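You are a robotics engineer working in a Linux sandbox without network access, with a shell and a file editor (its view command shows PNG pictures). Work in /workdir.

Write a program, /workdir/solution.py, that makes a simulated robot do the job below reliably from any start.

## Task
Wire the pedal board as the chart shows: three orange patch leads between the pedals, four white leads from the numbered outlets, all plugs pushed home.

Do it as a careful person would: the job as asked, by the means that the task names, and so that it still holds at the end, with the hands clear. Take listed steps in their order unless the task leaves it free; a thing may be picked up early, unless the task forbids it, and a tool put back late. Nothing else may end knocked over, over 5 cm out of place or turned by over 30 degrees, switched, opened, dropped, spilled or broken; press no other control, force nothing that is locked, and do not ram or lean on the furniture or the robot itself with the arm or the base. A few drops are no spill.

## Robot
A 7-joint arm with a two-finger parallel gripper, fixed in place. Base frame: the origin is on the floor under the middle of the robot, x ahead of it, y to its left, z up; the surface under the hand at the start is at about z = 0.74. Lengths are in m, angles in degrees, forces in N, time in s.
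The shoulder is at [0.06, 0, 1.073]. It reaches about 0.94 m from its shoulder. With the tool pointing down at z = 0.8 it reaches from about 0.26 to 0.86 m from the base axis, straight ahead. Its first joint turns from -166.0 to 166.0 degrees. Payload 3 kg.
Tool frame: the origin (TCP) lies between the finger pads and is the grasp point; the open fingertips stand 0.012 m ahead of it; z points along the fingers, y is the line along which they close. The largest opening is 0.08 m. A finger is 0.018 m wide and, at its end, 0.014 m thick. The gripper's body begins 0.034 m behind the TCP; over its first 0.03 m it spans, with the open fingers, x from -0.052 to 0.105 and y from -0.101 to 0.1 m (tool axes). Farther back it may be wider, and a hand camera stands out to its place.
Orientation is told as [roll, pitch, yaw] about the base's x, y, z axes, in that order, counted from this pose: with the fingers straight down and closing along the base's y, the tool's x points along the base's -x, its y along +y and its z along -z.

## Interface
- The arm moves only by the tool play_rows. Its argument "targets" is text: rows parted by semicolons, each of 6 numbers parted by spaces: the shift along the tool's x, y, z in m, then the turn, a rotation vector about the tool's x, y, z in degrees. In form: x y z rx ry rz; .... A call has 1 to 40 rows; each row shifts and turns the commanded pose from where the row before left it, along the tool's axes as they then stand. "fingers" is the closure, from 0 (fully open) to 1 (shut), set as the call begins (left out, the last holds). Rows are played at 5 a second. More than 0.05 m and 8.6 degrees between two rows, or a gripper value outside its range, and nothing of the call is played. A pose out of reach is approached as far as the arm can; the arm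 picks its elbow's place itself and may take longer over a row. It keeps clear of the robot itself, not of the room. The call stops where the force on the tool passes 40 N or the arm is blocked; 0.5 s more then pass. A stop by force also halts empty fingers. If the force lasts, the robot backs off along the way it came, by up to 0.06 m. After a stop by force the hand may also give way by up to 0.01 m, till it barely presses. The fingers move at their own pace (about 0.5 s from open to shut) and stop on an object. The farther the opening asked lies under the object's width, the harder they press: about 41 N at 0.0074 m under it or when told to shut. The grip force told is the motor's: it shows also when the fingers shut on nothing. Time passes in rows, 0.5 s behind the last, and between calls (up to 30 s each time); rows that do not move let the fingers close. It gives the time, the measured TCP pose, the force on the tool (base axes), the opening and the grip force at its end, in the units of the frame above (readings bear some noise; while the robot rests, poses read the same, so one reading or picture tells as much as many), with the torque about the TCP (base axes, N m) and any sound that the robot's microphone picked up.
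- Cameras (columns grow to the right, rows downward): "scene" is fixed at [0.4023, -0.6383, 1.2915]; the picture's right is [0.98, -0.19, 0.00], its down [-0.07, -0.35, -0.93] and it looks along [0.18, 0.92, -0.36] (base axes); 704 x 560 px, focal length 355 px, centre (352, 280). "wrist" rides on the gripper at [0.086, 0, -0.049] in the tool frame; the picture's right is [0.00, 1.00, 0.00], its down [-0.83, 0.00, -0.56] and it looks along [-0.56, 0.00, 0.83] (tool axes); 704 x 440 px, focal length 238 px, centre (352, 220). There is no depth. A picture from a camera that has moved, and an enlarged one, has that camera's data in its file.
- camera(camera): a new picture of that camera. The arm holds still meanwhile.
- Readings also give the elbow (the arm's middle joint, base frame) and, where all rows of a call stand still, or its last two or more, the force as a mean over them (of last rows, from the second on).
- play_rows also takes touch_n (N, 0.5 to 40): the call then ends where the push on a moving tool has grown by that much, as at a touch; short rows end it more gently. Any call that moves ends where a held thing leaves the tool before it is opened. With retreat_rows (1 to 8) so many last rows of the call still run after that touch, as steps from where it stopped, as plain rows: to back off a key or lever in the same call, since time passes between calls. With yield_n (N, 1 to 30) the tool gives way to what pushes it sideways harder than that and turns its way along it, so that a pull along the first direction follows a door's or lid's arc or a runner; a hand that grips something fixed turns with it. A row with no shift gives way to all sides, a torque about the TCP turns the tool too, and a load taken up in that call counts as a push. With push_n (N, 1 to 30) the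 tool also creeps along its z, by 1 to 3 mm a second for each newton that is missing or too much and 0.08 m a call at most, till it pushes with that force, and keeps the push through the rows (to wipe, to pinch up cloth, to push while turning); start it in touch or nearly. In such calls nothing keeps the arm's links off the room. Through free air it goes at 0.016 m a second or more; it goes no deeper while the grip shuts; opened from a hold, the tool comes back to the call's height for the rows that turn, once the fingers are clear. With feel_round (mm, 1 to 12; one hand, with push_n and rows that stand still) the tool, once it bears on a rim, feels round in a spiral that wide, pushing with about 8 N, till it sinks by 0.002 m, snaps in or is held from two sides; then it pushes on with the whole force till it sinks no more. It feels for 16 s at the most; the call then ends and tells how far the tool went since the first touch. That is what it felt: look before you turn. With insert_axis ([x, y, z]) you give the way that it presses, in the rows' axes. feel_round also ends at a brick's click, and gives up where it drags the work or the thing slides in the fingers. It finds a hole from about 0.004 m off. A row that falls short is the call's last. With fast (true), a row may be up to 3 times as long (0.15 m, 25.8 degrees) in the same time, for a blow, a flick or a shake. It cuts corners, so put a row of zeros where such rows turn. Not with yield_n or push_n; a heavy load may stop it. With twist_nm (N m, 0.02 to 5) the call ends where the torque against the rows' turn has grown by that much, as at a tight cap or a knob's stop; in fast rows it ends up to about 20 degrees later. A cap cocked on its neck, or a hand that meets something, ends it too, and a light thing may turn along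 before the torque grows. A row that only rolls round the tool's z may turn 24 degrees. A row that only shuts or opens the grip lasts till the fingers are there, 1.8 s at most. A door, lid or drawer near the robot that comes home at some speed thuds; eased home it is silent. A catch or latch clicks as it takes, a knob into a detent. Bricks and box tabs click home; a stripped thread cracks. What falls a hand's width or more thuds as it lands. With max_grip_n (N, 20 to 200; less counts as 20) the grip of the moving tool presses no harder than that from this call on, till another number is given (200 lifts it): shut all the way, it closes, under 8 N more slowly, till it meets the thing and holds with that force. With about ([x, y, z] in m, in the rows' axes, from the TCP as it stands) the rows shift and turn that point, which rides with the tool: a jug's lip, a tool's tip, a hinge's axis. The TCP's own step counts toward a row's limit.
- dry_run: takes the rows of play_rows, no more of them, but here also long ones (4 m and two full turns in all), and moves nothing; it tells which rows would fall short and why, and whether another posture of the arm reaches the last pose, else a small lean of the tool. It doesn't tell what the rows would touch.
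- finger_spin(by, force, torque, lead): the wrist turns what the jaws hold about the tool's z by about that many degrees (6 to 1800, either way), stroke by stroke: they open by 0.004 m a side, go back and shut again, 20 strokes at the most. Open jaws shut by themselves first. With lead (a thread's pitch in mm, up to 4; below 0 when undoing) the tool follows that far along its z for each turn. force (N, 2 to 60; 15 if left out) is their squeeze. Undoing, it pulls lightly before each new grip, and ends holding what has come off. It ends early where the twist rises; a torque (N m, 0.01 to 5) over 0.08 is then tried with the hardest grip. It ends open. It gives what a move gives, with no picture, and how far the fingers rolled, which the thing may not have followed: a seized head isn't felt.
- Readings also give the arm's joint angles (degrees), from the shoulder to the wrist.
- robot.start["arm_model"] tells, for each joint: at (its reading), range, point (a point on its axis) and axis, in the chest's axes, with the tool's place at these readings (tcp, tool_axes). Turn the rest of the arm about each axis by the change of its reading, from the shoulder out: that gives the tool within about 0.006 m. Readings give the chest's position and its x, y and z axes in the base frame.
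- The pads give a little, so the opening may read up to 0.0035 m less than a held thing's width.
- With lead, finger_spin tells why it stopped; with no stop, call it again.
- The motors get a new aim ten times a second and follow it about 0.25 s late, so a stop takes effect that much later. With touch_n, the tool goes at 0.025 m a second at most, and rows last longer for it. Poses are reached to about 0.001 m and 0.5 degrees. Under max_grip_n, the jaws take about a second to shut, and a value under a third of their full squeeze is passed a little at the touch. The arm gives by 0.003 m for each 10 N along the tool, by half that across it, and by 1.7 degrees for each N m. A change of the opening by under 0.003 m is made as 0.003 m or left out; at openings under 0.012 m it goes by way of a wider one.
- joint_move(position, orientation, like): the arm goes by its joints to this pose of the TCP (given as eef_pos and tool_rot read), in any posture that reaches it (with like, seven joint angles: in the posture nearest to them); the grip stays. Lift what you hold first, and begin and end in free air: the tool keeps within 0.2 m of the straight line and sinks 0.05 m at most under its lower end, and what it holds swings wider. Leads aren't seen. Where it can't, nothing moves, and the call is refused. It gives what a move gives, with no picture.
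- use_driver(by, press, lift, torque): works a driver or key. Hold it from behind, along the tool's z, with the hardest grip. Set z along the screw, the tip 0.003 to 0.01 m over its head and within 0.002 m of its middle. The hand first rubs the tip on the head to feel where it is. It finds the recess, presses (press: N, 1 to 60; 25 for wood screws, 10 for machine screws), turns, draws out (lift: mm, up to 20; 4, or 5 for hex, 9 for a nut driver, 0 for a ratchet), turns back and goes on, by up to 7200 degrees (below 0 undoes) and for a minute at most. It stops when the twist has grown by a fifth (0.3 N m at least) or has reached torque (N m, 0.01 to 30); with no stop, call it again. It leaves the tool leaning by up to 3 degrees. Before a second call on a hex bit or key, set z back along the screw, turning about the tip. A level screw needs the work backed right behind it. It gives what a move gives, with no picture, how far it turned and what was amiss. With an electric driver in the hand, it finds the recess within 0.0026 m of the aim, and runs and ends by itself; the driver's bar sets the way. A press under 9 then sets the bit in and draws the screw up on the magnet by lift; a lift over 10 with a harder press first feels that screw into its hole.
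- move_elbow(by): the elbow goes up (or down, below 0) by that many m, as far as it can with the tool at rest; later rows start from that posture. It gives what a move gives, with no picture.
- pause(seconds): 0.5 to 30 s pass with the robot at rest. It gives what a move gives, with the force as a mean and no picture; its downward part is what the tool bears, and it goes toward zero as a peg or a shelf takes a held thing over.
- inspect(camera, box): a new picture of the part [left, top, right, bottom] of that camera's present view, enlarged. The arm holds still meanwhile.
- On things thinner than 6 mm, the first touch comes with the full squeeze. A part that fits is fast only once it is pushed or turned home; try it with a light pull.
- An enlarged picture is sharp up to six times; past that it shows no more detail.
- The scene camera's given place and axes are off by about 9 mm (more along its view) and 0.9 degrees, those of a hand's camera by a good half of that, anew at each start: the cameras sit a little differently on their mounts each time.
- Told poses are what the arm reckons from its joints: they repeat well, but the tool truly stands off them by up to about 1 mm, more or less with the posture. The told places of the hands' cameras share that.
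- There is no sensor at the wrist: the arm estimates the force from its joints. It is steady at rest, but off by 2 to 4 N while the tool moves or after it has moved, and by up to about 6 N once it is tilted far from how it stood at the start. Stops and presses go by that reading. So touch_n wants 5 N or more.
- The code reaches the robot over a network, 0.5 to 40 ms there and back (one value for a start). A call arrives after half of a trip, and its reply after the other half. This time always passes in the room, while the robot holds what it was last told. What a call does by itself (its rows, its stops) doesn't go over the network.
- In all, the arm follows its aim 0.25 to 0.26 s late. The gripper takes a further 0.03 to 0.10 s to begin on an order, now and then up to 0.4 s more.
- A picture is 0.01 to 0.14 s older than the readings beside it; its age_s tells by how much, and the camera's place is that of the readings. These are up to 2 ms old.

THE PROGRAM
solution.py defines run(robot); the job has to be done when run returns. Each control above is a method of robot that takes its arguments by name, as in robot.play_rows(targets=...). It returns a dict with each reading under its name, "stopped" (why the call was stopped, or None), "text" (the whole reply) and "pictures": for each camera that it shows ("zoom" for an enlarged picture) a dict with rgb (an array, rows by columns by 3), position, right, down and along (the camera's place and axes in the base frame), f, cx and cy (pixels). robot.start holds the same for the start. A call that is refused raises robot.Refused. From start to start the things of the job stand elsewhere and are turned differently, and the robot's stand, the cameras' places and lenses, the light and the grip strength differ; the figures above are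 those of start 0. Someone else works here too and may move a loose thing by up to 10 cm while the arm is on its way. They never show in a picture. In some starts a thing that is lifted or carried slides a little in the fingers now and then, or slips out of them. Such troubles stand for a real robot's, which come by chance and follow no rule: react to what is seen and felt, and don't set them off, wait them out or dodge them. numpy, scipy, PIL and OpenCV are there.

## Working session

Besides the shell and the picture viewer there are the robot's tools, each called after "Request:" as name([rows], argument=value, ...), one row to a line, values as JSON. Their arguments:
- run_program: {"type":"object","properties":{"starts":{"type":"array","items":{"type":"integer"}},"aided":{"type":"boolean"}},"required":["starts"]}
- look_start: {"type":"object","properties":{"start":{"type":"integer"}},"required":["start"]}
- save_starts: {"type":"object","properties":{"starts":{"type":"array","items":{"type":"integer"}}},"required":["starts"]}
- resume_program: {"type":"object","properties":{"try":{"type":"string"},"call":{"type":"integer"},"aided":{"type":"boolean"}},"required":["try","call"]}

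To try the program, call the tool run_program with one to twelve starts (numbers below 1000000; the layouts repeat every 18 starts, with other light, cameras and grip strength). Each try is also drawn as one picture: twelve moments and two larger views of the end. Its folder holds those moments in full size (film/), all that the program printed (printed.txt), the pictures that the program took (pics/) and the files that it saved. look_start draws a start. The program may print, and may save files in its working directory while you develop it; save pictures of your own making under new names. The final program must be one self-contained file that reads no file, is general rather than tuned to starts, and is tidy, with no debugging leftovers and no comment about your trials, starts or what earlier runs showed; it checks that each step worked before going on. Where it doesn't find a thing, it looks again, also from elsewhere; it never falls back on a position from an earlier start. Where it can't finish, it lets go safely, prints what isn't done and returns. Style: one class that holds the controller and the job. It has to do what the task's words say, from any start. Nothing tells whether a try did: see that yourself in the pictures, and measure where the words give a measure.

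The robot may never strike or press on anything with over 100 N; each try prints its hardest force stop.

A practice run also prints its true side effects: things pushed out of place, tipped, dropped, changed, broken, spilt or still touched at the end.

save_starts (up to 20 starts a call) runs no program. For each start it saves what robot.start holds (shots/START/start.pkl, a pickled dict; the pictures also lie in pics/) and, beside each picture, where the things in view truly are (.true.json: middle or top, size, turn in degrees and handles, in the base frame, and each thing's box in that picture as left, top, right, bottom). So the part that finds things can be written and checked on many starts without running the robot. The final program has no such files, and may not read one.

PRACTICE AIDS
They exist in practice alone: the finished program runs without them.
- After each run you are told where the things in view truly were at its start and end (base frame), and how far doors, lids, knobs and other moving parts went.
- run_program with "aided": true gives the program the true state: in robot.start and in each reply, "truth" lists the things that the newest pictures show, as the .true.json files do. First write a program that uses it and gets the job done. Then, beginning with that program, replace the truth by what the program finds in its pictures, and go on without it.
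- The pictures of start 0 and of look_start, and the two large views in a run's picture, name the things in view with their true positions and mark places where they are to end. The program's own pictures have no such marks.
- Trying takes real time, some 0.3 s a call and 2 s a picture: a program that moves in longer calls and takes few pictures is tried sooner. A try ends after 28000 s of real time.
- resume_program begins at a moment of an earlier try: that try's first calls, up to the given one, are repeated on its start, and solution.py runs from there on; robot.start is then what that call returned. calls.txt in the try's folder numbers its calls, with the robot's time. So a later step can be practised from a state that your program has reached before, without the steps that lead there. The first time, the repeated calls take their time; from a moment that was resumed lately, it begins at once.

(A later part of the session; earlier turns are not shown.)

```bash
cd /workdir && sed -n 1,330p core.py
```

```text
"""Wire the pedal board as its chart shows.

The sockets serve as a target to place the board and to calibrate the wrist camera.  All later work is
done in the board's frame: its origin is on the bench under the middle of the row of sockets, x runs to
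the right along that row, y into the board and z up.  A heading of 0 points at the board.
"""
import collections
import functools
import itertools
from types import SimpleNamespace as Record

import cv2
import numpy as np
from scipy.optimize import least_squares
from scipy.spatial.transform import Rotation

UP = np.array([0.0, 0.0, 1.0])
INTO = np.array([0.0, 1.0, 0.0])
ALONG = np.array([1.0, 0.0, 0.0])

# The board (m).
BENCH_Z = 0.74
SOCKET_Z = 0.0432
PEDAL_TOP = 0.0665
BOARD_HALF = 0.31
PEDAL_X = (-0.240, -0.132, 0.132, 0.240)
SOCKET_X = np.array([-273, -240, -207, -165, -132, -99, -51, -17, 17, 51, 99, 132, 165, 207, 240, 273]) / 1000
SOCKET_NAMES = ("FUZZ IN", "FUZZ 9V", "FUZZ OUT", "DRIVE IN", "DRIVE 9V", "DRIVE OUT", "outlet 1", "outlet 2",
                "outlet 3", "outlet 4", "CHORUS IN", "CHORUS 9V", "CHORUS OUT", "ECHO IN", "ECHO 9V", "ECHO OUT")
SOCKET_KINDS = tuple("patch" if name.endswith(("IN", "OUT")) else "power" for name in SOCKET_NAMES)
SOCKETS = np.column_stack([SOCKET_X, np.zeros(16), np.full(16, SOCKET_Z)])
CHART_AT = np.array([0.0, 0.17, 0.1])
CHART_TILT = 25

# The plugs (m): half, tip and boot are lengths from the middle of the body; the others are radii.
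PLUGS = {"patch": Record(half=0.016, tip=0.046, boot=0.025, radius=0.0065, collar=0.0055, pin=0.0031, cord=0.0025),
         "power": Record(half=0.01325, tip=0.02275, boot=0.0225, radius=0.0055, collar=0.004, pin=0.0027, cord=0.0018)}
CORD_LENGTH = 0.36
STIFF_CORD = 0.018
SEATED_WITHIN = 0.0025
MAP_Z = 0.005

# The arm (m).
CAMERA_AT = np.array([0.086, 0.0, -0.049])
FINGER_AHEAD = 0.012
FINGER_HALF_WIDTH = 0.009
FINGER_THICK = 0.014
FULL_OPENING = 0.08
WIDE_OPEN = 0.06
NEARLY_SHUT = 0.02
MAX_STRETCH = 0.695
WRIST_TURNS = (-195, 108)
LEANS = (-16, 36)
CARRY_Z = 0.075
SKIM = 0.014
PINCH = 0.014
OVERVIEW = np.array([0.0, -0.17, 0.4])
TOOL_DOWN = np.diag([-1.0, 1.0, -1.0])

MAX_SETBACKS = 30


def turn(axes, angles):
    return Rotation.from_euler(axes, angles, degrees=True).as_matrix()


def attitude(heading=0.0, lean=0.0, roll=0.0):
    """Tool axes in the board's frame: the camera trails the heading; lean points the fingers ahead."""
    return turn("ZYX", [heading, roll, lean]) @ turn("z", 90) @ TOOL_DOWN


def direction(heading):
    angle = np.radians(heading)
    return np.stack([-np.sin(angle), np.cos(angle), np.zeros_like(angle)], -1)


def heading_of(vector):
    return np.degrees(np.arctan2(-vector[..., 0], vector[..., 1]))


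def unit(vector):
    return vector / np.linalg.norm(vector, axis=-1, keepdims=True)


def grid(*ranges):
    return np.stack(np.meshgrid(*ranges, indexing="ij"), -1).reshape(-1, len(ranges))


def wrap(angle):
    return (angle + 180) % 360 - 180


def ramp(value, low, high):
    return np.clip((value - low) / (high - low), 0, 1)


def project(view, points):
    """Pixels of points in a view; what lies behind the camera lands far outside the picture."""
    local = (np.asarray(points) - view.at) @ view.axes
    depth = local[..., 2:]
    return np.where(depth > 0.01, local[..., :2] / np.maximum(depth, 0.01) * view.f + view.centre, -1e4)


def cast(view, pixels, point, normal):
    """Where the rays of pixels meet a plane."""
    pixels = np.asarray(pixels, float)
    rays = np.concatenate([(pixels - view.centre) / view.f, np.ones(pixels.shape[:-1] + (1,))], -1) @ view.axes.T
    return view.at + rays * (((point - view.at) @ normal) / (rays @ normal))[..., None]


def sample(image, pixels, outside=0):
    """Values of an image at fractional pixels of any shape."""
    flat = np.asarray(pixels, np.float32).reshape(-1, 2)
    count = len(flat)
    flat = np.pad(flat, ((0, -count % 1024), (0, 0))).reshape(-1, 1024, 2)
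    values = cv2.remap(image, flat, None, cv2.INTER_LINEAR, borderValue=(outside,) * 4)
    return values.reshape((-1,) + image.shape[2:])[:count].reshape(np.shape(pixels)[:-1] + image.shape[2:])


def rectify(view, image, corner, across, down, size, outside=0):
    """A view's image laid on a plane: pixel (column, row) is at corner + column * across + row * down."""
    lens = np.array([[view.f, 0, view.centre[0]], [0, view.f, view.centre[1]], [0, 0, 1]])
    plane = lens @ view.axes.T @ np.column_stack([across, down, corner - view.at])
    flat = cv2.warpPerspective(image, plane, size, flags=cv2.INTER_LINEAR | cv2.WARP_INVERSE_MAP,
                               borderValue=(outside,) * 4)
    depth = plane[2, 0] * np.arange(size[0]) + plane[2, 1] * np.arange(size[1])[:, None] + plane[2, 2]
    flat[depth < 0.01] = outside
    return flat


def peak(scores):
    """Fractional (column, row) and height of the maximum of a map; None if it lies on the rim."""
    row, column = np.unravel_index(scores.argmax(), scores.shape)
    if not (0 < row < scores.shape[0] - 1 and 0 < column < scores.shape[1] - 1):
        return None
    offsets = [0.5 * (a - c) / min(a - 2 * b + c, -1e-9)
               for a, b, c in (scores[row, column - 1:column + 2], scores[row - 1:row + 2, column])]
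    return np.array([column, row]) + offsets, scores[row, column]

class PedalBoardJob:
    """Holds the controller, the perception and the job."""

    def __init__(self, robot):
        self.robot = robot
        self.reading = robot.start
        self.board = np.array([0.0, 0.0, BENCH_Z, 0.0])
        self.mount = np.zeros(6)
        self.aim = self.measured_in_base()
        self.wires, self.leads, self.bench, self.names = [], [], None, None
        self.filled, self.home, self.traced, self.source = set(), set(), set(), None
        self.arches, self.wary, self.snapped = {}, False, False
        self.attempts, self.setbacks = collections.Counter(), 0
        self.shoulder = np.array(robot.start["chest position"]) + robot.start["arm_model"]["point"][0]

    # ------------------------------------------------------------------ moving

    def to_board(self, position, axes, board=None):
        board = self.board if board is None else board
        spin = turn("z", board[3])
        return (position - board[:3]) @ spin, spin.T @ axes

    def measured_in_base(self):
        return np.array(self.reading["eef_pos"]), turn("xyz", self.reading["tool_rot"]) @ TOOL_DOWN

    def pose(self):
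        return self.to_board(*self.measured_in_base())

    def aimed(self):
        return self.to_board(*self.aim)

    def force(self):
        return np.array(self.reading["contact_force"]) @ turn("z", self.board[3])

    def wrist_turn(self, position, heading):
        """About what the last joint reads when the hand has a heading at a place."""
        return wrap(heading_of(position - self.to_board(self.shoulder, np.eye(3))[0]) - heading + 45) - 45

    def turn_cost(self, position, heading):
        """What it costs to bring the last joint near the end of its range."""
        angle = self.wrist_turn(position, heading)
        spare = min(angle - WRIST_TURNS[0], WRIST_TURNS[1] - angle)
        return max(30 - spare, 0) / 10 if spare > 0 else np.inf

    def rows_through(self, poses, step):
        position, axes = self.aimed()
        rows = []
        for goal, goal_axes in poses:
            spin = Rotation.from_matrix(axes.T @ goal_axes).as_rotvec()
            twist = self.wrist_turn(goal, heading_of(-goal_axes[:, 0])) - self.wrist_turn(position, heading_of(-axes[:, 0]))
            if abs(spin[2]) > 0.5 and abs(twist - np.degrees(spin[2])) > 180:
                spin -= 2 * np.pi * unit(spin)
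            count = int(max(np.linalg.norm(goal - position) / step, np.degrees(np.linalg.norm(spin)) / 8.4)) + 1
            for _ in range(count):
                rows.append(np.r_[(goal - position) @ axes / count, np.degrees(spin) / count])
                axes = axes @ Rotation.from_rotvec(spin / count).as_matrix()
            position = goal
        return rows

    def play(self, rows, goal, opening=None, **options):
        """Plays rows that end at the goal pose and tells whether they ran through."""
        if opening is not None:
            options["fingers"] = float(np.clip(1 - opening / FULL_OPENING, 0, 1))
        for first in range(0, len(rows), 40):
            text = "; ".join(" ".join(f"{value:.6f}" for value in row) for row in rows[first:first + 40])
            self.reading = self.robot.play_rows(targets=text, **options)
            reply = self.reading["text"]
            self.snapped |= "snap" in reply
            cut_short = bool(self.reading["stopped"]) or "out of reach" in reply
            if cut_short:
                break
        spin = turn("z", self.board[3])
        begin, self.aim = self.aim[0], (spin @ goal[0] + self.board[:3], spin @ goal[1])
        if "on the row's line" in reply:
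            line = self.aim[0] - begin
            share = (self.measured_in_base()[0] - begin) @ line / max(line @ line, 1e-12)
            self.aim = begin + share * line, self.aim[1]
        elif cut_short or "commanded pose is now" in reply:
            self.aim = self.measured_in_base()
        return not cut_short

    def move(self, *poses, step=0.048, **options):
        return self.play(self.rows_through(poses, step), poses[-1], **options)

    def travel(self, *poses, step=0.048, **options):
        """Moves through free air and comes to rest; an offset that is left then is taken into the aim."""
        arrived = self.play(self.rows_through(poses, step) + [np.zeros(6)], poses[-1], **options)
        position, axes = self.measured_in_base()
        if np.linalg.norm(self.force()) < 9 and (np.linalg.norm(position - self.aim[0]) > 0.0012
                                                 or np.linalg.norm(axes - self.aim[1]) > 0.02):
            self.aim = position, axes
        return arrived

    def ease(self, *poses, **options):
        """Moves through free air, but by touch while a seated lead may have caught on the hand; tells whether none pulls."""
        if not self.wary:
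            return self.travel(*poses, step=0.04, **options)
        free = all(any(self.move(pose, touch_n=6) for _ in range(3)) for pose in poses)
        return free and self.travel(poses[-1], **options)

    def set_opening(self, opening):
        return self.play([np.zeros(6)], self.aimed(), opening=opening)

    # ------------------------------------------------------------------ pictures

    def view_of(self, picture, board=None, mount=None):
        """A picture with its camera's place in the board's frame, set right by the mount's calibration."""
        mount = self.mount if mount is None else mount
        told = Rotation.from_matrix(np.column_stack([picture["right"], picture["down"], picture["along"]]))
        at, axes = self.to_board(picture["position"] + told.apply(mount[:3]),
                                 (told * Rotation.from_rotvec(mount[3:])).as_matrix(), board)
        return Record(rgb=np.ascontiguousarray(picture["rgb"]), at=at, axes=axes, f=picture["f"],
                      centre=np.array([picture["cx"], picture["cy"]]) - 0.5, picture=picture)

    def shoot(self, box=None):
        if box is None:
            return self.view_of(self.robot.camera(camera="wrist")["pictures"]["wrist"])
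        return self.view_of(self.robot.inspect(camera="wrist", box=[int(v) for v in box])["pictures"]["zoom"])

    # ------------------------------------------------------------------ finding the board

    @staticmethod
    def pedal_colours(rgb):
        """How red, yellow, blue and green each pixel is, with the picture's colour cast taken out."""
        image = cv2.GaussianBlur(rgb, (0, 0), 0.8).astype(np.float32)
        pixels = image[::4, ::4].reshape(-1, 3)
        light, top = pixels.mean(1), pixels.max(1)
        pale = (light > np.percentile(light, 60)) & (top < 250) & (pixels.min(1) > 0.55 * top)
        if pale.sum() > 50:
            image /= np.median(pixels[pale] / light[pale, None], 0)
        r, g, b = cv2.split(image + 6)
        return cv2.merge([ramp(r / np.maximum(g, b), 1.6, 2.2) * ramp(b / g, 0.6, 0.8),
                          ramp(np.minimum(r, 1.25 * g) / b, 1.7, 2.3) * ramp(g / r, 0.62, 0.72),
                          ramp(b / r, 1.9, 2.6) * ramp(b / g, 1.3, 1.5),
                          ramp(g / np.maximum(r, b), 1.2, 1.45)])

    def place_by_colours(self, views):
        """Moves the board's frame to the best row of red, yellow, blue and green; tells whether there is one."""
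        reach, cell = 1.1, 0.008
        side = int(2 * reach / cell)
        corner = np.array([-reach, -reach, SOCKET_Z])
        colours = np.max([rectify(view, self.pedal_colours(view.rgb), corner, cell * ALONG, cell * INTO, (side, side))
                          for view in views], 0)
        colours = cv2.split(cv2.GaussianBlur(colours, (0, 0), 0.028 / cell) + np.float32(0.03))
        best = (-1.0,)
        for spin in range(0, 360, 4):
            match = 1.0
            for colour, x in zip(colours, PEDAL_X):
                shift = turn("z", spin) @ [x, 0.042, 0] / cell
                match = match * cv2.warpAffine(colour, np.array([[1, 0, -shift[0]], [0, 1, -shift[1]]]), (side, side))
            row, column = np.unravel_index(match.argmax(), match.shape)
            best = max(best, (match[row, column] ** 0.25, column * cell - reach, row * cell - reach, spin))
        if best[0] > 0.4:
            self.shift_board(best[1], best[2], 0, best[3])
        return best[0] > 0.4

    def place_by_pedals(self, view):
        """Moves the board's frame to where the pedals' outlines fit their colours in a view; tells whether they do."""
        colours = cv2.split(cv2.morphologyEx(self.pedal_colours(view.rgb), cv2.MORPH_CLOSE, np.ones((9, 9))))
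        across, deep = np.linspace(-0.042, 0.042, 4), np.linspace(0.005, 0.106, 4)
        inside = np.vstack([grid(across, deep, [PEDAL_TOP]), grid(across, [0], [0.031])])
        best = np.zeros(3)
        for step, count, blur in ((0.012, 12, 5), (0.003, 5, 2), (0.001, 3, 1.5)):
            offsets = best + grid(*[np.arange(-count, count + 1)] * 3) * [step, step, step / 0.24]
            shift, spin = offsets[:, :1] + 1j * offsets[:, 1:2], np.exp(1j * offsets[:, 2:])
            match = 0
            for colour, x in zip(colours, PEDAL_X):
                outside = np.vstack([grid(across, [0.118], [PEDAL_TOP]), grid(across, [0], [0.015]),
                                     grid([0.054 * np.sign(x)], deep, [PEDAL_TOP])])
                for points, sign in ((inside, 1), (outside, -1)):
                    flat = shift + spin * (x + points[:, 0] + 1j * points[:, 1])
                    spots = np.stack(np.broadcast_arrays(flat.real, flat.imag, points[:, 2]), -1)
                    match = match + sign * sample(cv2.GaussianBlur(colour, (0, 0), blur), project(view, spots)).mean(1) / 4
            best = offsets[match.argmax()]
        if match.max() > 0.25:
            self.shift_board(best[0], best[1], 0, np.degrees(best[2]))
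        return match.max() > 0.25

    def shift_board(self, x, y, z, spin):
        self.board = self.board + np.r_[turn("z", self.board[3]) @ [x, y, z], spin]

    @staticmethod
    def socket_match(face, kind, cell, blur):
        """Correlation of a rectified face with the rings of a socket, for each pixel as the middle."""
        half = int(0.0052 / cell)
        radius = np.hypot(*np.mgrid[-2 * half:2 * half + 1, -2 * half:2 * half + 1]) * cell
        if kind == "patch":
            rings = np.select([radius < 0.0033, radius < 0.0062], [0.1, 1.0], 0.5)
        else:
            rings = np.select([radius < 0.0029, radius < 0.0042, radius < 0.0056], [0.1, 1.0, 0.1], 0.7)
        rings = cv2.GaussianBlur(rings.astype(np.float32), (0, 0), blur / cell)[half:-half, half:-half]
```

```bash
cd /workdir && sed -n 330,700p core.py
```

```text
        rings = cv2.GaussianBlur(rings.astype(np.float32), (0, 0), blur / cell)[half:-half, half:-half]
        disc = (radius[half:-half, half:-half] <= 0.0052).astype(np.float32)
        rings = (rings - np.average(rings, weights=disc)) * disc
        grey = face.min(2).astype(np.float32)
        mean = cv2.filter2D(grey, -1, disc / disc.sum())
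        spread = np.maximum(cv2.filter2D(grey * grey, -1, disc / disc.sum()) - mean * mean, 0) + 9
        return cv2.filter2D(grey, -1, rings / np.linalg.norm(rings)) / np.sqrt(spread * disc.sum())

    def place_by_sockets(self, view):
        """Moves the board's frame to where the whole row of sockets fits a view; returns the mean match."""
        cell, corner = 0.0006, np.array([-0.33, 0, SOCKET_Z + 0.05])
        face = rectify(view, view.rgb, corner, cell * ALONG, -cell * UP, (1100, 166))
        maps = {kind: cv2.dilate(self.socket_match(face, kind, cell, 0.0009), np.ones((3, 3)))
                for kind in ("patch", "power")}
        best = (-1.0,)
        shifts = grid(np.arange(-18, 19), np.arange(-36, 37, 2), np.arange(-20, 21, 2)) / 1000
        for spin in np.arange(-5, 5.1, 0.4):
            match = 0
            for socket, kind in zip(SOCKETS @ turn("z", spin).T, SOCKET_KINDS):
                rays = socket + shifts - view.at
                spots = view.at - corner - rays * (view.at[1] / rays[:, 1:2])
                match = match + sample(maps[kind], spots[:, [0, 2]] * [1 / cell, -1 / cell]) / 16
            best = max(best, (match.max(), *shifts[match.argmax()], spin))
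        if best[0] > 0.5:
            self.shift_board(*best[1:])
        return best[0]

    def spot_socket(self, view, index, within):
        """The pixel of an empty socket's middle, if it shows within that distance of where it is expected."""
        pixel = project(view, SOCKETS[index])
        grain = np.linalg.norm(SOCKETS[index] - view.at) / view.f
        if grain > 0.0017 or (pixel < 12).any() or (pixel > np.array(view.rgb.shape[1::-1]) - 12).any():
            return None
        cell = 0.00025
        rim, half = int(0.0055 / cell), int((within + 0.0055) / cell)
        corner = SOCKETS[index] + half * cell * (UP - ALONG)
        face = rectify(view, view.rgb, corner, cell * ALONG, -cell * UP, (2 * half + 1,) * 2)
        found = peak(self.socket_match(face, SOCKET_KINDS[index], cell, 0.0003 + 0.4 * grain)[rim:-rim, rim:-rim])
        if found is None or found[1] < 0.62:
            return None
        column, row = (found[0] + rim) * cell
        return project(view, corner + column * ALONG - row * UP)

    def adjust(self, pictures, within):
        """Fits the board's place and the camera's mount to the sockets; returns their number and the misfit."""
        sightings = []
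        for picture in pictures:
            view = self.view_of(picture)
            spots = {index: self.spot_socket(view, index, within) for index in range(16)}
            spots = {index: pixel for index, pixel in spots.items() if pixel is not None}
            if spots:
                sightings.append((picture, SOCKETS[list(spots)], np.array(list(spots.values()))))
        count = sum(len(points) for _, points, _ in sightings)
        if count < 6:
            return count, np.inf

        def misfit(values):
            parts = [(project(self.view_of(picture, values[:4], values[4:]), points) - pixels).ravel()
                     * 240 / picture["f"] for picture, points, pixels in sightings]
            priors = np.r_[(values[2] - BENCH_Z) / 0.002, values[4:7] / 0.006, values[7:] / 0.01]
            return np.concatenate(parts + [0.15 * priors])

        fit = least_squares(misfit, np.r_[self.board, self.mount], loss="soft_l1", f_scale=0.3,
                            x_scale=[0.001] * 3 + [0.1] + [0.001] * 6, max_nfev=30)
        self.board, self.mount = fit.x[:4], fit.x[4:]
        return count, np.median(np.abs(fit.fun[:2 * count]))

    def spot_board(self):
        """Places the board roughly by its colours, looking about with the hand until they show."""
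        pictures = self.robot.start["pictures"]
        position, axes = self.aimed()
        for swing in (None, 25, -25, 50, -50, -75, -100):
            if swing is not None:
                spin = turn("z", swing)
                self.move((spin @ position * [1, 1, 0] + 0.36 * UP, spin @ axes))
                pictures = {name: self.robot.camera(camera=name)["pictures"][name] for name in ("wrist", "scene")}
            if self.place_by_colours([self.view_of(picture) for picture in pictures.values()]):
                return True
        return False

    def survey_board(self):
        """Places the board exactly and calibrates the camera from views that are turned against each other."""
        self.board[2], self.mount = BENCH_Z, np.zeros(6)
        if not self.spot_board():
            return False
        self.travel(self.vantage(), opening=NEARLY_SHUT)
        above = self.shoot().picture
        self.place_by_pedals(self.view_of(above))
        for back, height in ((0.18, 0.17), (0.16, 0.15), (0.2, 0.2)):
            self.travel((np.array([0, -back, height]), attitude(0, 15)), opening=FULL_OPENING)
            picture = self.shoot().picture
            if self.place_by_sockets(self.view_of(picture)) > 0.5 and self.adjust([picture], 0.003)[1] < 0.4:
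                break
        else:
            return False
        pictures = [picture]
        for x, y, z, heading, lean, roll in ((-0.07, -0.11, 0.12, -32, 14, -10), (0, -0.09, 0.17, 0, -18, 0),
                                             (0.07, -0.11, 0.12, 32, 14, 10), (0, -0.12, 0.12, 0, 0, 0)):
            self.travel((np.array([x, y, z]), attitude(heading, lean, roll)))
            self.travel(self.aimed())
            pictures.append(self.shoot_at(SOCKETS[7:9].mean(0), 1.7).picture)
            self.adjust(pictures, 0.009)
        count, misfit = self.adjust(pictures, 0.002)
        self.names = [self.name_patch(self.view_of(above), x, 0) for x in PEDAL_X[::3]]
        return count >= 24 and misfit < 0.3

    @staticmethod
    def name_patch(view, x, margin):
        """The part of a pedal's top that bears its name, with a margin of some millimetres."""
        corner = np.array([x - 0.042 - margin / 1000, 0.034 + margin / 1000, PEDAL_TOP])
        patch = rectify(view, view.rgb, corner, 0.0005 * ALONG, -0.0005 * INTO, (168 + 4 * margin, 64 + 4 * margin))
        return cv2.GaussianBlur(patch.astype(np.float32), (0, 0), 1.5)

    def name_shifts(self, view):
        """How far the names of the two outer pedals lie from their places; None if they don't show near them."""
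        shifts = []
        for x, name in zip(PEDAL_X[::3], self.names):
            found = peak(cv2.matchTemplate(self.name_patch(view, x, 20), name, cv2.TM_CCOEFF_NORMED))
            if found is None or found[1] < 0.6:
                return None
            shifts.append((found[0] - 40) * [0.0005, -0.0005])
        return np.array(shifts)

    def follow_board(self, picture):
        """Moves the board's frame along with the board in a picture from above; tells whether it has stayed."""
        shifts = self.name_shifts(self.view_of(picture))
        if shifts is not None and np.abs(shifts).max() < 0.0028:
            return True
        if shifts is None:
            self.place_by_pedals(self.view_of(picture))
        for _ in range(2):
            shifts = self.name_shifts(self.view_of(picture))
            if shifts is not None:
                self.shift_board(*shifts.mean(0), 0, np.degrees((shifts[1, 1] - shifts[0, 1]) / (2 * PEDAL_X[3])))
        return False

    def shoot_at(self, point, zoom):
        """An enlarged picture round a point."""
        lens = self.robot.start["pictures"]["wrist"]
        size = np.array(lens["rgb"].shape[1::-1])
        view = self.hand_view(*self.pose())
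        half = size / zoom / 2
        middle = np.clip(project(view, point), half, size - half)
        return self.shoot(np.r_[middle - half, middle + half].round())

    def hand_view(self, position, axes):
        """The wrist camera's whole view, without a picture, for a pose of the tool."""
        lens = self.robot.start["pictures"]["wrist"]
        told = turn("y", -34.2) @ turn("z", 90)
        return Record(at=position + axes @ (CAMERA_AT + told @ self.mount[:3]), f=lens["f"],
                      axes=axes @ told @ Rotation.from_rotvec(self.mount[3:]).as_matrix(),
                      centre=np.array([lens["cx"], lens["cy"]]) - 0.5)

    # ------------------------------------------------------------------ reading the chart

    @staticmethod
    def chart_dots(sheet):
        """The pixels of the sockets' dots on the rectified chart, under its four coloured boxes; None if they don't show."""
        image = cv2.GaussianBlur(sheet, (0, 0), 1).astype(np.float32)
        paper = np.percentile(image[100:460, 250:870].reshape(-1, 3), 70, axis=0)
        hue, saturation, value = cv2.split(cv2.cvtColor(image / np.float32(paper), cv2.COLOR_RGB2HSV))
        candidates = []
        for middle, within in ((0, 14), (48, 20), (215, 35), (130, 40)):
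            mask = ((np.abs(wrap(hue - middle)) < within) & (saturation > 0.25)).astype(np.uint8)
            mask = cv2.morphologyEx(cv2.morphologyEx(mask, cv2.MORPH_CLOSE, np.ones((19, 7))), cv2.MORPH_OPEN, np.ones((13, 13)))
            candidates.append([(left + width / 2, top) for left, top, width, height, area
                               in cv2.connectedComponentsWithStats(mask)[2][1:] if area > 2000 and width < 180 and height < 180])
        darkness = 1 - cv2.GaussianBlur(value, (0, 0), 3)
        changes = grid(np.arange(-10, 11, 2), np.arange(50, 170, 2), np.arange(-40, 41, 8), np.arange(-96, 97, 8))
        for tops in itertools.product(*candidates):
            run, middle = np.polyfit(PEDAL_X, tops, 1)
            if run[0] > 700 and (np.abs(middle + np.outer(PEDAL_X, run) - tops) < [12, 40]).all():
                rows = (middle + changes[:, :2])[:, None] + SOCKET_X[:, None] * (run + changes[:, 2:])[:, None]
                return rows[sample(darkness, rows).mean(1).argmax()]
        return None

    @staticmethod
    def joined_dots(dots, kind, own, ink):
        """The pairs of dots of a kind from which lines of their own ink drop equally far and are joined by ink."""
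        corners = {}
        for index in range(16):
            drops = dots[index] + np.arange(12, 320)[:, None] * grid(np.linspace(-0.09, 0.09, 13), [1])[:, None]
            depths = np.array([np.convolve(line, np.ones(10))[9:].argmin() for line in sample(own, drops)])
            if SOCKET_KINDS[index] == kind and depths.max() > 25:
                corners[index] = drops[depths > depths.max() - 5, depths.max() - 14].mean(0)
        return [(one, other) for one, other in itertools.combinations(corners, 2)
                if abs(corners[one][1] - dots[one, 1] - corners[other][1] + dots[other, 1]) < 16
                and sample(ink, np.linspace(corners[one], corners[other], 300))[10:-10].all()]

    def chart_wires(self, view):
        """The pairs of sockets that the chart's lines join; None unless they make three patch and four power wires."""
        cell, down = 0.0005, turn("x", -CHART_TILT) @ -UP
        sheet = rectify(view, view.rgb, CHART_AT - 0.28 * ALONG - 0.2 * down, cell * ALONG, cell * down, (1120, 560))
        dots = self.chart_dots(sheet)
        if dots is None:
            return None
        image = np.log(cv2.GaussianBlur(sheet, (0, 0), 1).astype(np.float32) + 8)
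        red, _, blue = cv2.split(cv2.morphologyEx(image, cv2.MORPH_BLACKHAT, np.ones((25, 25))))
        for tint, shade in ((0.45, 0.2), (0.35, 0.12), (0.3, 0.07), (0.6, 0.3)):
            orange = (blue - red > tint).astype(np.uint8)
            outlined = (red > shade).astype(np.uint8) & ~cv2.dilate(orange, np.ones((5, 5)))
            orange, outlined = (cv2.dilate(ink, np.ones((15, 13))) for ink in (orange, outlined))
            patch, power = (self.joined_dots(dots, kind, own, orange | outlined)
                            for kind, own in (("patch", orange), ("power", outlined)))
            if (len(patch), len(power)) == (3, 4) and len(set(np.ravel(patch + power))) == 14:
                return patch + power
        return None

    def read_chart(self):
        """Reads the wires off the chart, from one place after another until two readings agree."""
        readings = []
        for x, y, z in ((0, -0.05, 0.33), (0.04, -0.03, 0.3), (-0.04, -0.03, 0.3), (0, 0, 0.36), (0, -0.1, 0.27)):
            self.travel((np.array([x, y, z]), attitude(0, 38)), opening=NEARLY_SHUT)
            wires = self.chart_wires(self.shoot_at(CHART_AT + [0, 0.02, 0.04], 1.8))
            if wires is not None and wires in readings:
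                self.wires = wires
                return True
            readings.append(wires)
        self.wires = next(filter(None, readings), [])
        return bool(self.wires)

    # ------------------------------------------------------------------ a plug's exact pose

    @staticmethod
    def outline(kind, held):
        """Edge points of a plug and their tangents, as (along, toward the eye, sideways), with weights."""
        shape = PLUGS[kind]
        edge = shape.half - 0.001
        points, tangents, weights = [], [], []
        for along, radius, span, weight in ((-shape.boot, 0.003, 90, 0.7), (-shape.half, shape.collar, 60, 0.9),
                                            (-edge, shape.radius, 105, 1.0), (edge, shape.radius, 60, 1.6),
                                            (shape.tip - 0.0025, shape.pin, 60, 0.3)):
            for angle in np.radians(np.arange(-span, span + 1, 15)):
                points.append([along, radius * np.cos(angle), radius * np.sin(angle)])
                tangents.append([0, -np.sin(angle), np.cos(angle)])
                weights.append(weight)
        for begin, end, count, weight in (((-shape.boot, 0.003), (-shape.half, 0.004), 4, 1.0),
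                                          ((-edge, shape.radius), (edge, shape.radius), 0 if held else 10, 1.0),
                                          ((0.026, shape.pin), (0.043, shape.pin), 4 if kind == "patch" else 0, 0.5)):
            run = np.subtract(end, begin)
            for share, side in itertools.product(np.linspace(0.1, 0.9, count), (-1, 1)):
                along, radius = begin + share * run
                points.append([along, 0, side * radius])
                tangents.append([run[0], 0, side * run[1]])
                weights.append(weight)
        return np.array(points), unit(np.array(tangents)), np.array(weights) / np.sum(weights)

    @staticmethod
    def edge_field(view, grain):
        """Edges of a picture as doubled-angle vectors, of a length near one wherever an edge is distinct."""
        image = cv2.GaussianBlur(np.log(view.rgb.astype(np.float32) + 12), (0, 0), grain)
        gx, gy = (cv2.Sobel(image, -1, *order, scale=grain / 8) for order in ((1, 0), (0, 1)))
        xx, yy, xy = (gx * gx).sum(2), (gy * gy).sum(2), (gx * gy).sum(2)
        strength = np.sqrt(xx + yy) + 1e-6
        scale = strength * (strength + 0.04)
        return cv2.merge([(yy - xx) / scale, -2 * xy / scale])

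    def outline_match(self, view, field, outline, places, axes):
        """How well each of many poses of a plug lies on the edges of a view."""
        points, tangents, weights = outline
        sideways = unit(np.cross(axes, view.at - places))
        frames = np.stack([axes, np.cross(sideways, axes), sideways], 1)
        spots = places[:, None] + points @ frames
        pixels = project(view, spots)
        dx, dy = np.moveaxis(project(view, spots + 0.0005 * tangents @ frames) - pixels, -1, 0)
        edges = sample(field, pixels)
        return ((edges[..., 0] * (dx * dx - dy * dy) + edges[..., 1] * 2 * dx * dy) / (dx * dx + dy * dy + 1e-9)) @ weights

    def fit_outline(self, views, kind, pose_of, spread, held=False):
        """Searches, coarse to fine, the offsets for which pose_of lays a plug on the edges; gives them and the match."""
        outline = self.outline(kind, held)
        middle = pose_of(np.zeros((1, len(spread))))[0][0]
        scales = [view.f / np.linalg.norm(middle - view.at) for view in views]
        fields = [self.edge_field(view, max(0.00012 * scale, 0.9)) for view, scale in zip(views, scales)]
        random = np.random.default_rng(0)
        offsets = random.normal(size=(4000, len(spread))) * spread
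        offsets[0] = 0
        for blur in (0.0005, 0.0004, 0.0003, 0.0002, 0.00015, 0.0001, 0.0001, 0.0001, 0.0001):
            places, axes = pose_of(offsets)
            match = np.mean([self.outline_match(view, cv2.GaussianBlur(field, (0, 0), blur * scale), outline, places, axes)
                             for view, field, scale in zip(views, fields, scales)], 0)
            order = np.argsort(0.003 * np.square(offsets / spread).sum(1) - match)[:30]
            best, score = offsets[order], match[order[0]]
            parents = best[random.integers(30, size=(3, 500))]
            jitter = random.normal(size=parents[0].shape) * np.array(spread) * blur / 0.005
            offsets = np.vstack([best, parents[0] + 0.6 * (parents[1] - parents[2]) + jitter])
        return best[:8].mean(0), score

    def fit_lying(self, views, plug):
        """A plug's pose from close views, starting from a rough one in the first.  Cords may raise it or tip it."""
        sight = views[0].at - plug.at

        def pose_of(offsets):
            pitch = np.radians(offsets[:, 4:])
            places = plug.at + offsets[:, :3] @ [ALONG, INTO, sight / sight[2]]
            return places, direction(plug.heading + offsets[:, 3]) * np.cos(pitch) + UP * np.sin(pitch)

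        offsets, match = self.fit_outline(views, plug.kind, pose_of, (0.0012, 0.0012, 0.002, 2.5, 4))
        if match < 0.45:
            raised, better = self.fit_outline(views, plug.kind, pose_of, (0.002, 0.002, 0.007, 5, 18))
            if better > match + 0.05:
                offsets, match = raised, better
        return Record(kind=plug.kind, at=pose_of(offsets[None])[0][0], heading=plug.heading + offsets[3], pitch=offsets[4],
                      match=match, cord=plug.cord)

    def fit_held(self, view, held, spread):
        """Where a plug sits between the fingers: its middle in the tool's frame and the lean that levels it."""
        position, axes = self.pose()
        view = Record(**{**vars(view), "at": (view.at - position) @ axes, "axes": axes.T @ view.axes})

        def pose_of(offsets):
            lean = np.radians(held.lean + offsets[:, 3])
            return held.at + offsets[:, :3], np.column_stack([-np.cos(lean), np.zeros_like(lean), np.sin(lean)])

        offsets, match = self.fit_outline([view], held.kind, pose_of, spread, held=True)
        return Record(kind=held.kind, at=held.at + offsets[:3], lean=held.lean + offsets[3], match=match)

    def fit_seated(self, view, index):
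        """How far the plug in a socket stands out from its home; None if no plug shows there."""
        plug = self.seated(index)
        pin = PLUGS[plug.kind].tip - PLUGS[plug.kind].half

        def pose_of(offsets):
            out = np.clip(0.002 + offsets[:, :1], -0.008, pin)
            axes = unit(INTO + np.radians(offsets[:, 3:]) @ [ALONG, UP] * (1 + 3 * np.maximum(out, 0) / pin))
            return SOCKETS[index] + offsets[:, 1:3] @ [ALONG, UP] - (out + PLUGS[plug.kind].half) * axes, axes

        offsets, match = self.fit_outline([view], plug.kind, pose_of, (pin / 3, 0.001, 0.0002, 0.7, 0.7))
        return 0.002 + offsets[0] if match > 0.4 else None

    # ------------------------------------------------------------------ finding the leads

    @staticmethod
    def map_bench(views, middle, size, cell):
        """Lays views of one pose on the bench and tells for each cell how orange, pale and covered it is."""
        corner = np.array([middle[0] - size[0] / 2, middle[1] + size[1] / 2, MAP_Z])
        cells = (int(size[0] / cell), int(size[1] / cell))
        image = seen = None
        for view in views:
            layer = rectify(view, view.rgb.astype(np.float32) + 8, corner, cell * ALONG, -cell * INTO, cells)
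            inside = cv2.erode((layer.min(2) >= 8).astype(np.uint8), np.ones((3, 3))) > 0
            if image is None:
                image, seen = layer, inside
            elif (inside & seen).any():
                image[inside] = layer[inside] * np.median(image[inside & seen] / layer[inside & seen], 0)
                seen |= inside
        x, y = corner[0] + cell * np.arange(cells[0]), corner[1] - cell * np.arange(cells[1])[:, None]
        seen &= y < -0.012
        inner = seen & (np.abs(x) < BOARD_HALF - 0.02) & (y > -0.23)
        inner = inner if inner.sum() > 0.1 * seen.sum() else seen
        red, green, blue = cv2.split(np.log(cv2.GaussianBlur(np.maximum(image, 8), (0, 0), 0.7)))
        local, plain, bare = [], seen, seen
        for layer, within in ((red - blue, 0.09), (green - blue, 0.07), (np.minimum(red, blue), 0.9)):
            layer = np.where(seen, layer - np.median(layer[inner]), 0).astype(np.float32)
            steps = np.clip(128.5 + 100 * layer, 0, 255).astype(np.uint8)
            level = (cv2.medianBlur(steps, int(0.025 / cell) * 2 + 1) - np.float32(128)) / 100
            local.append(layer - level)
            plain, bare = plain & (np.abs(level) < within), bare & (np.abs(layer) < within)
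        _, parts = cv2.connectedComponents(plain.astype(np.uint8))
        bare = bare & (parts == np.bincount(parts[plain & inner], minlength=1).argmax()) & (np.abs(local[2]) < 0.15)
        bare = cv2.morphologyEx(bare.astype(np.uint8), cv2.MORPH_OPEN, np.ones((int(0.012 / cell),) * 2))
        top = np.zeros(seen.shape, np.uint8)
        if bare.any():
            cv2.fillConvexPoly(top, cv2.convexHull(cv2.findNonZero(bare)), 1)
        orange, pale = ramp(local[0], 0.45, 0.8), ramp(local[2], 0.1, 0.34)
        covered = np.maximum(ramp(local[0], 0.06, 0.15), pale)
        return Record(corner=corner, cell=cell, eye=views[0].at, image=image, seen=seen.astype(np.float32), top=top > 0,
                      orange=orange, pale=pale, covered=covered, metal=(covered * (1 - orange) + pale) / 2,
                      wired={kind: np.zeros_like(pale) for kind in PLUGS})

    @staticmethod
```

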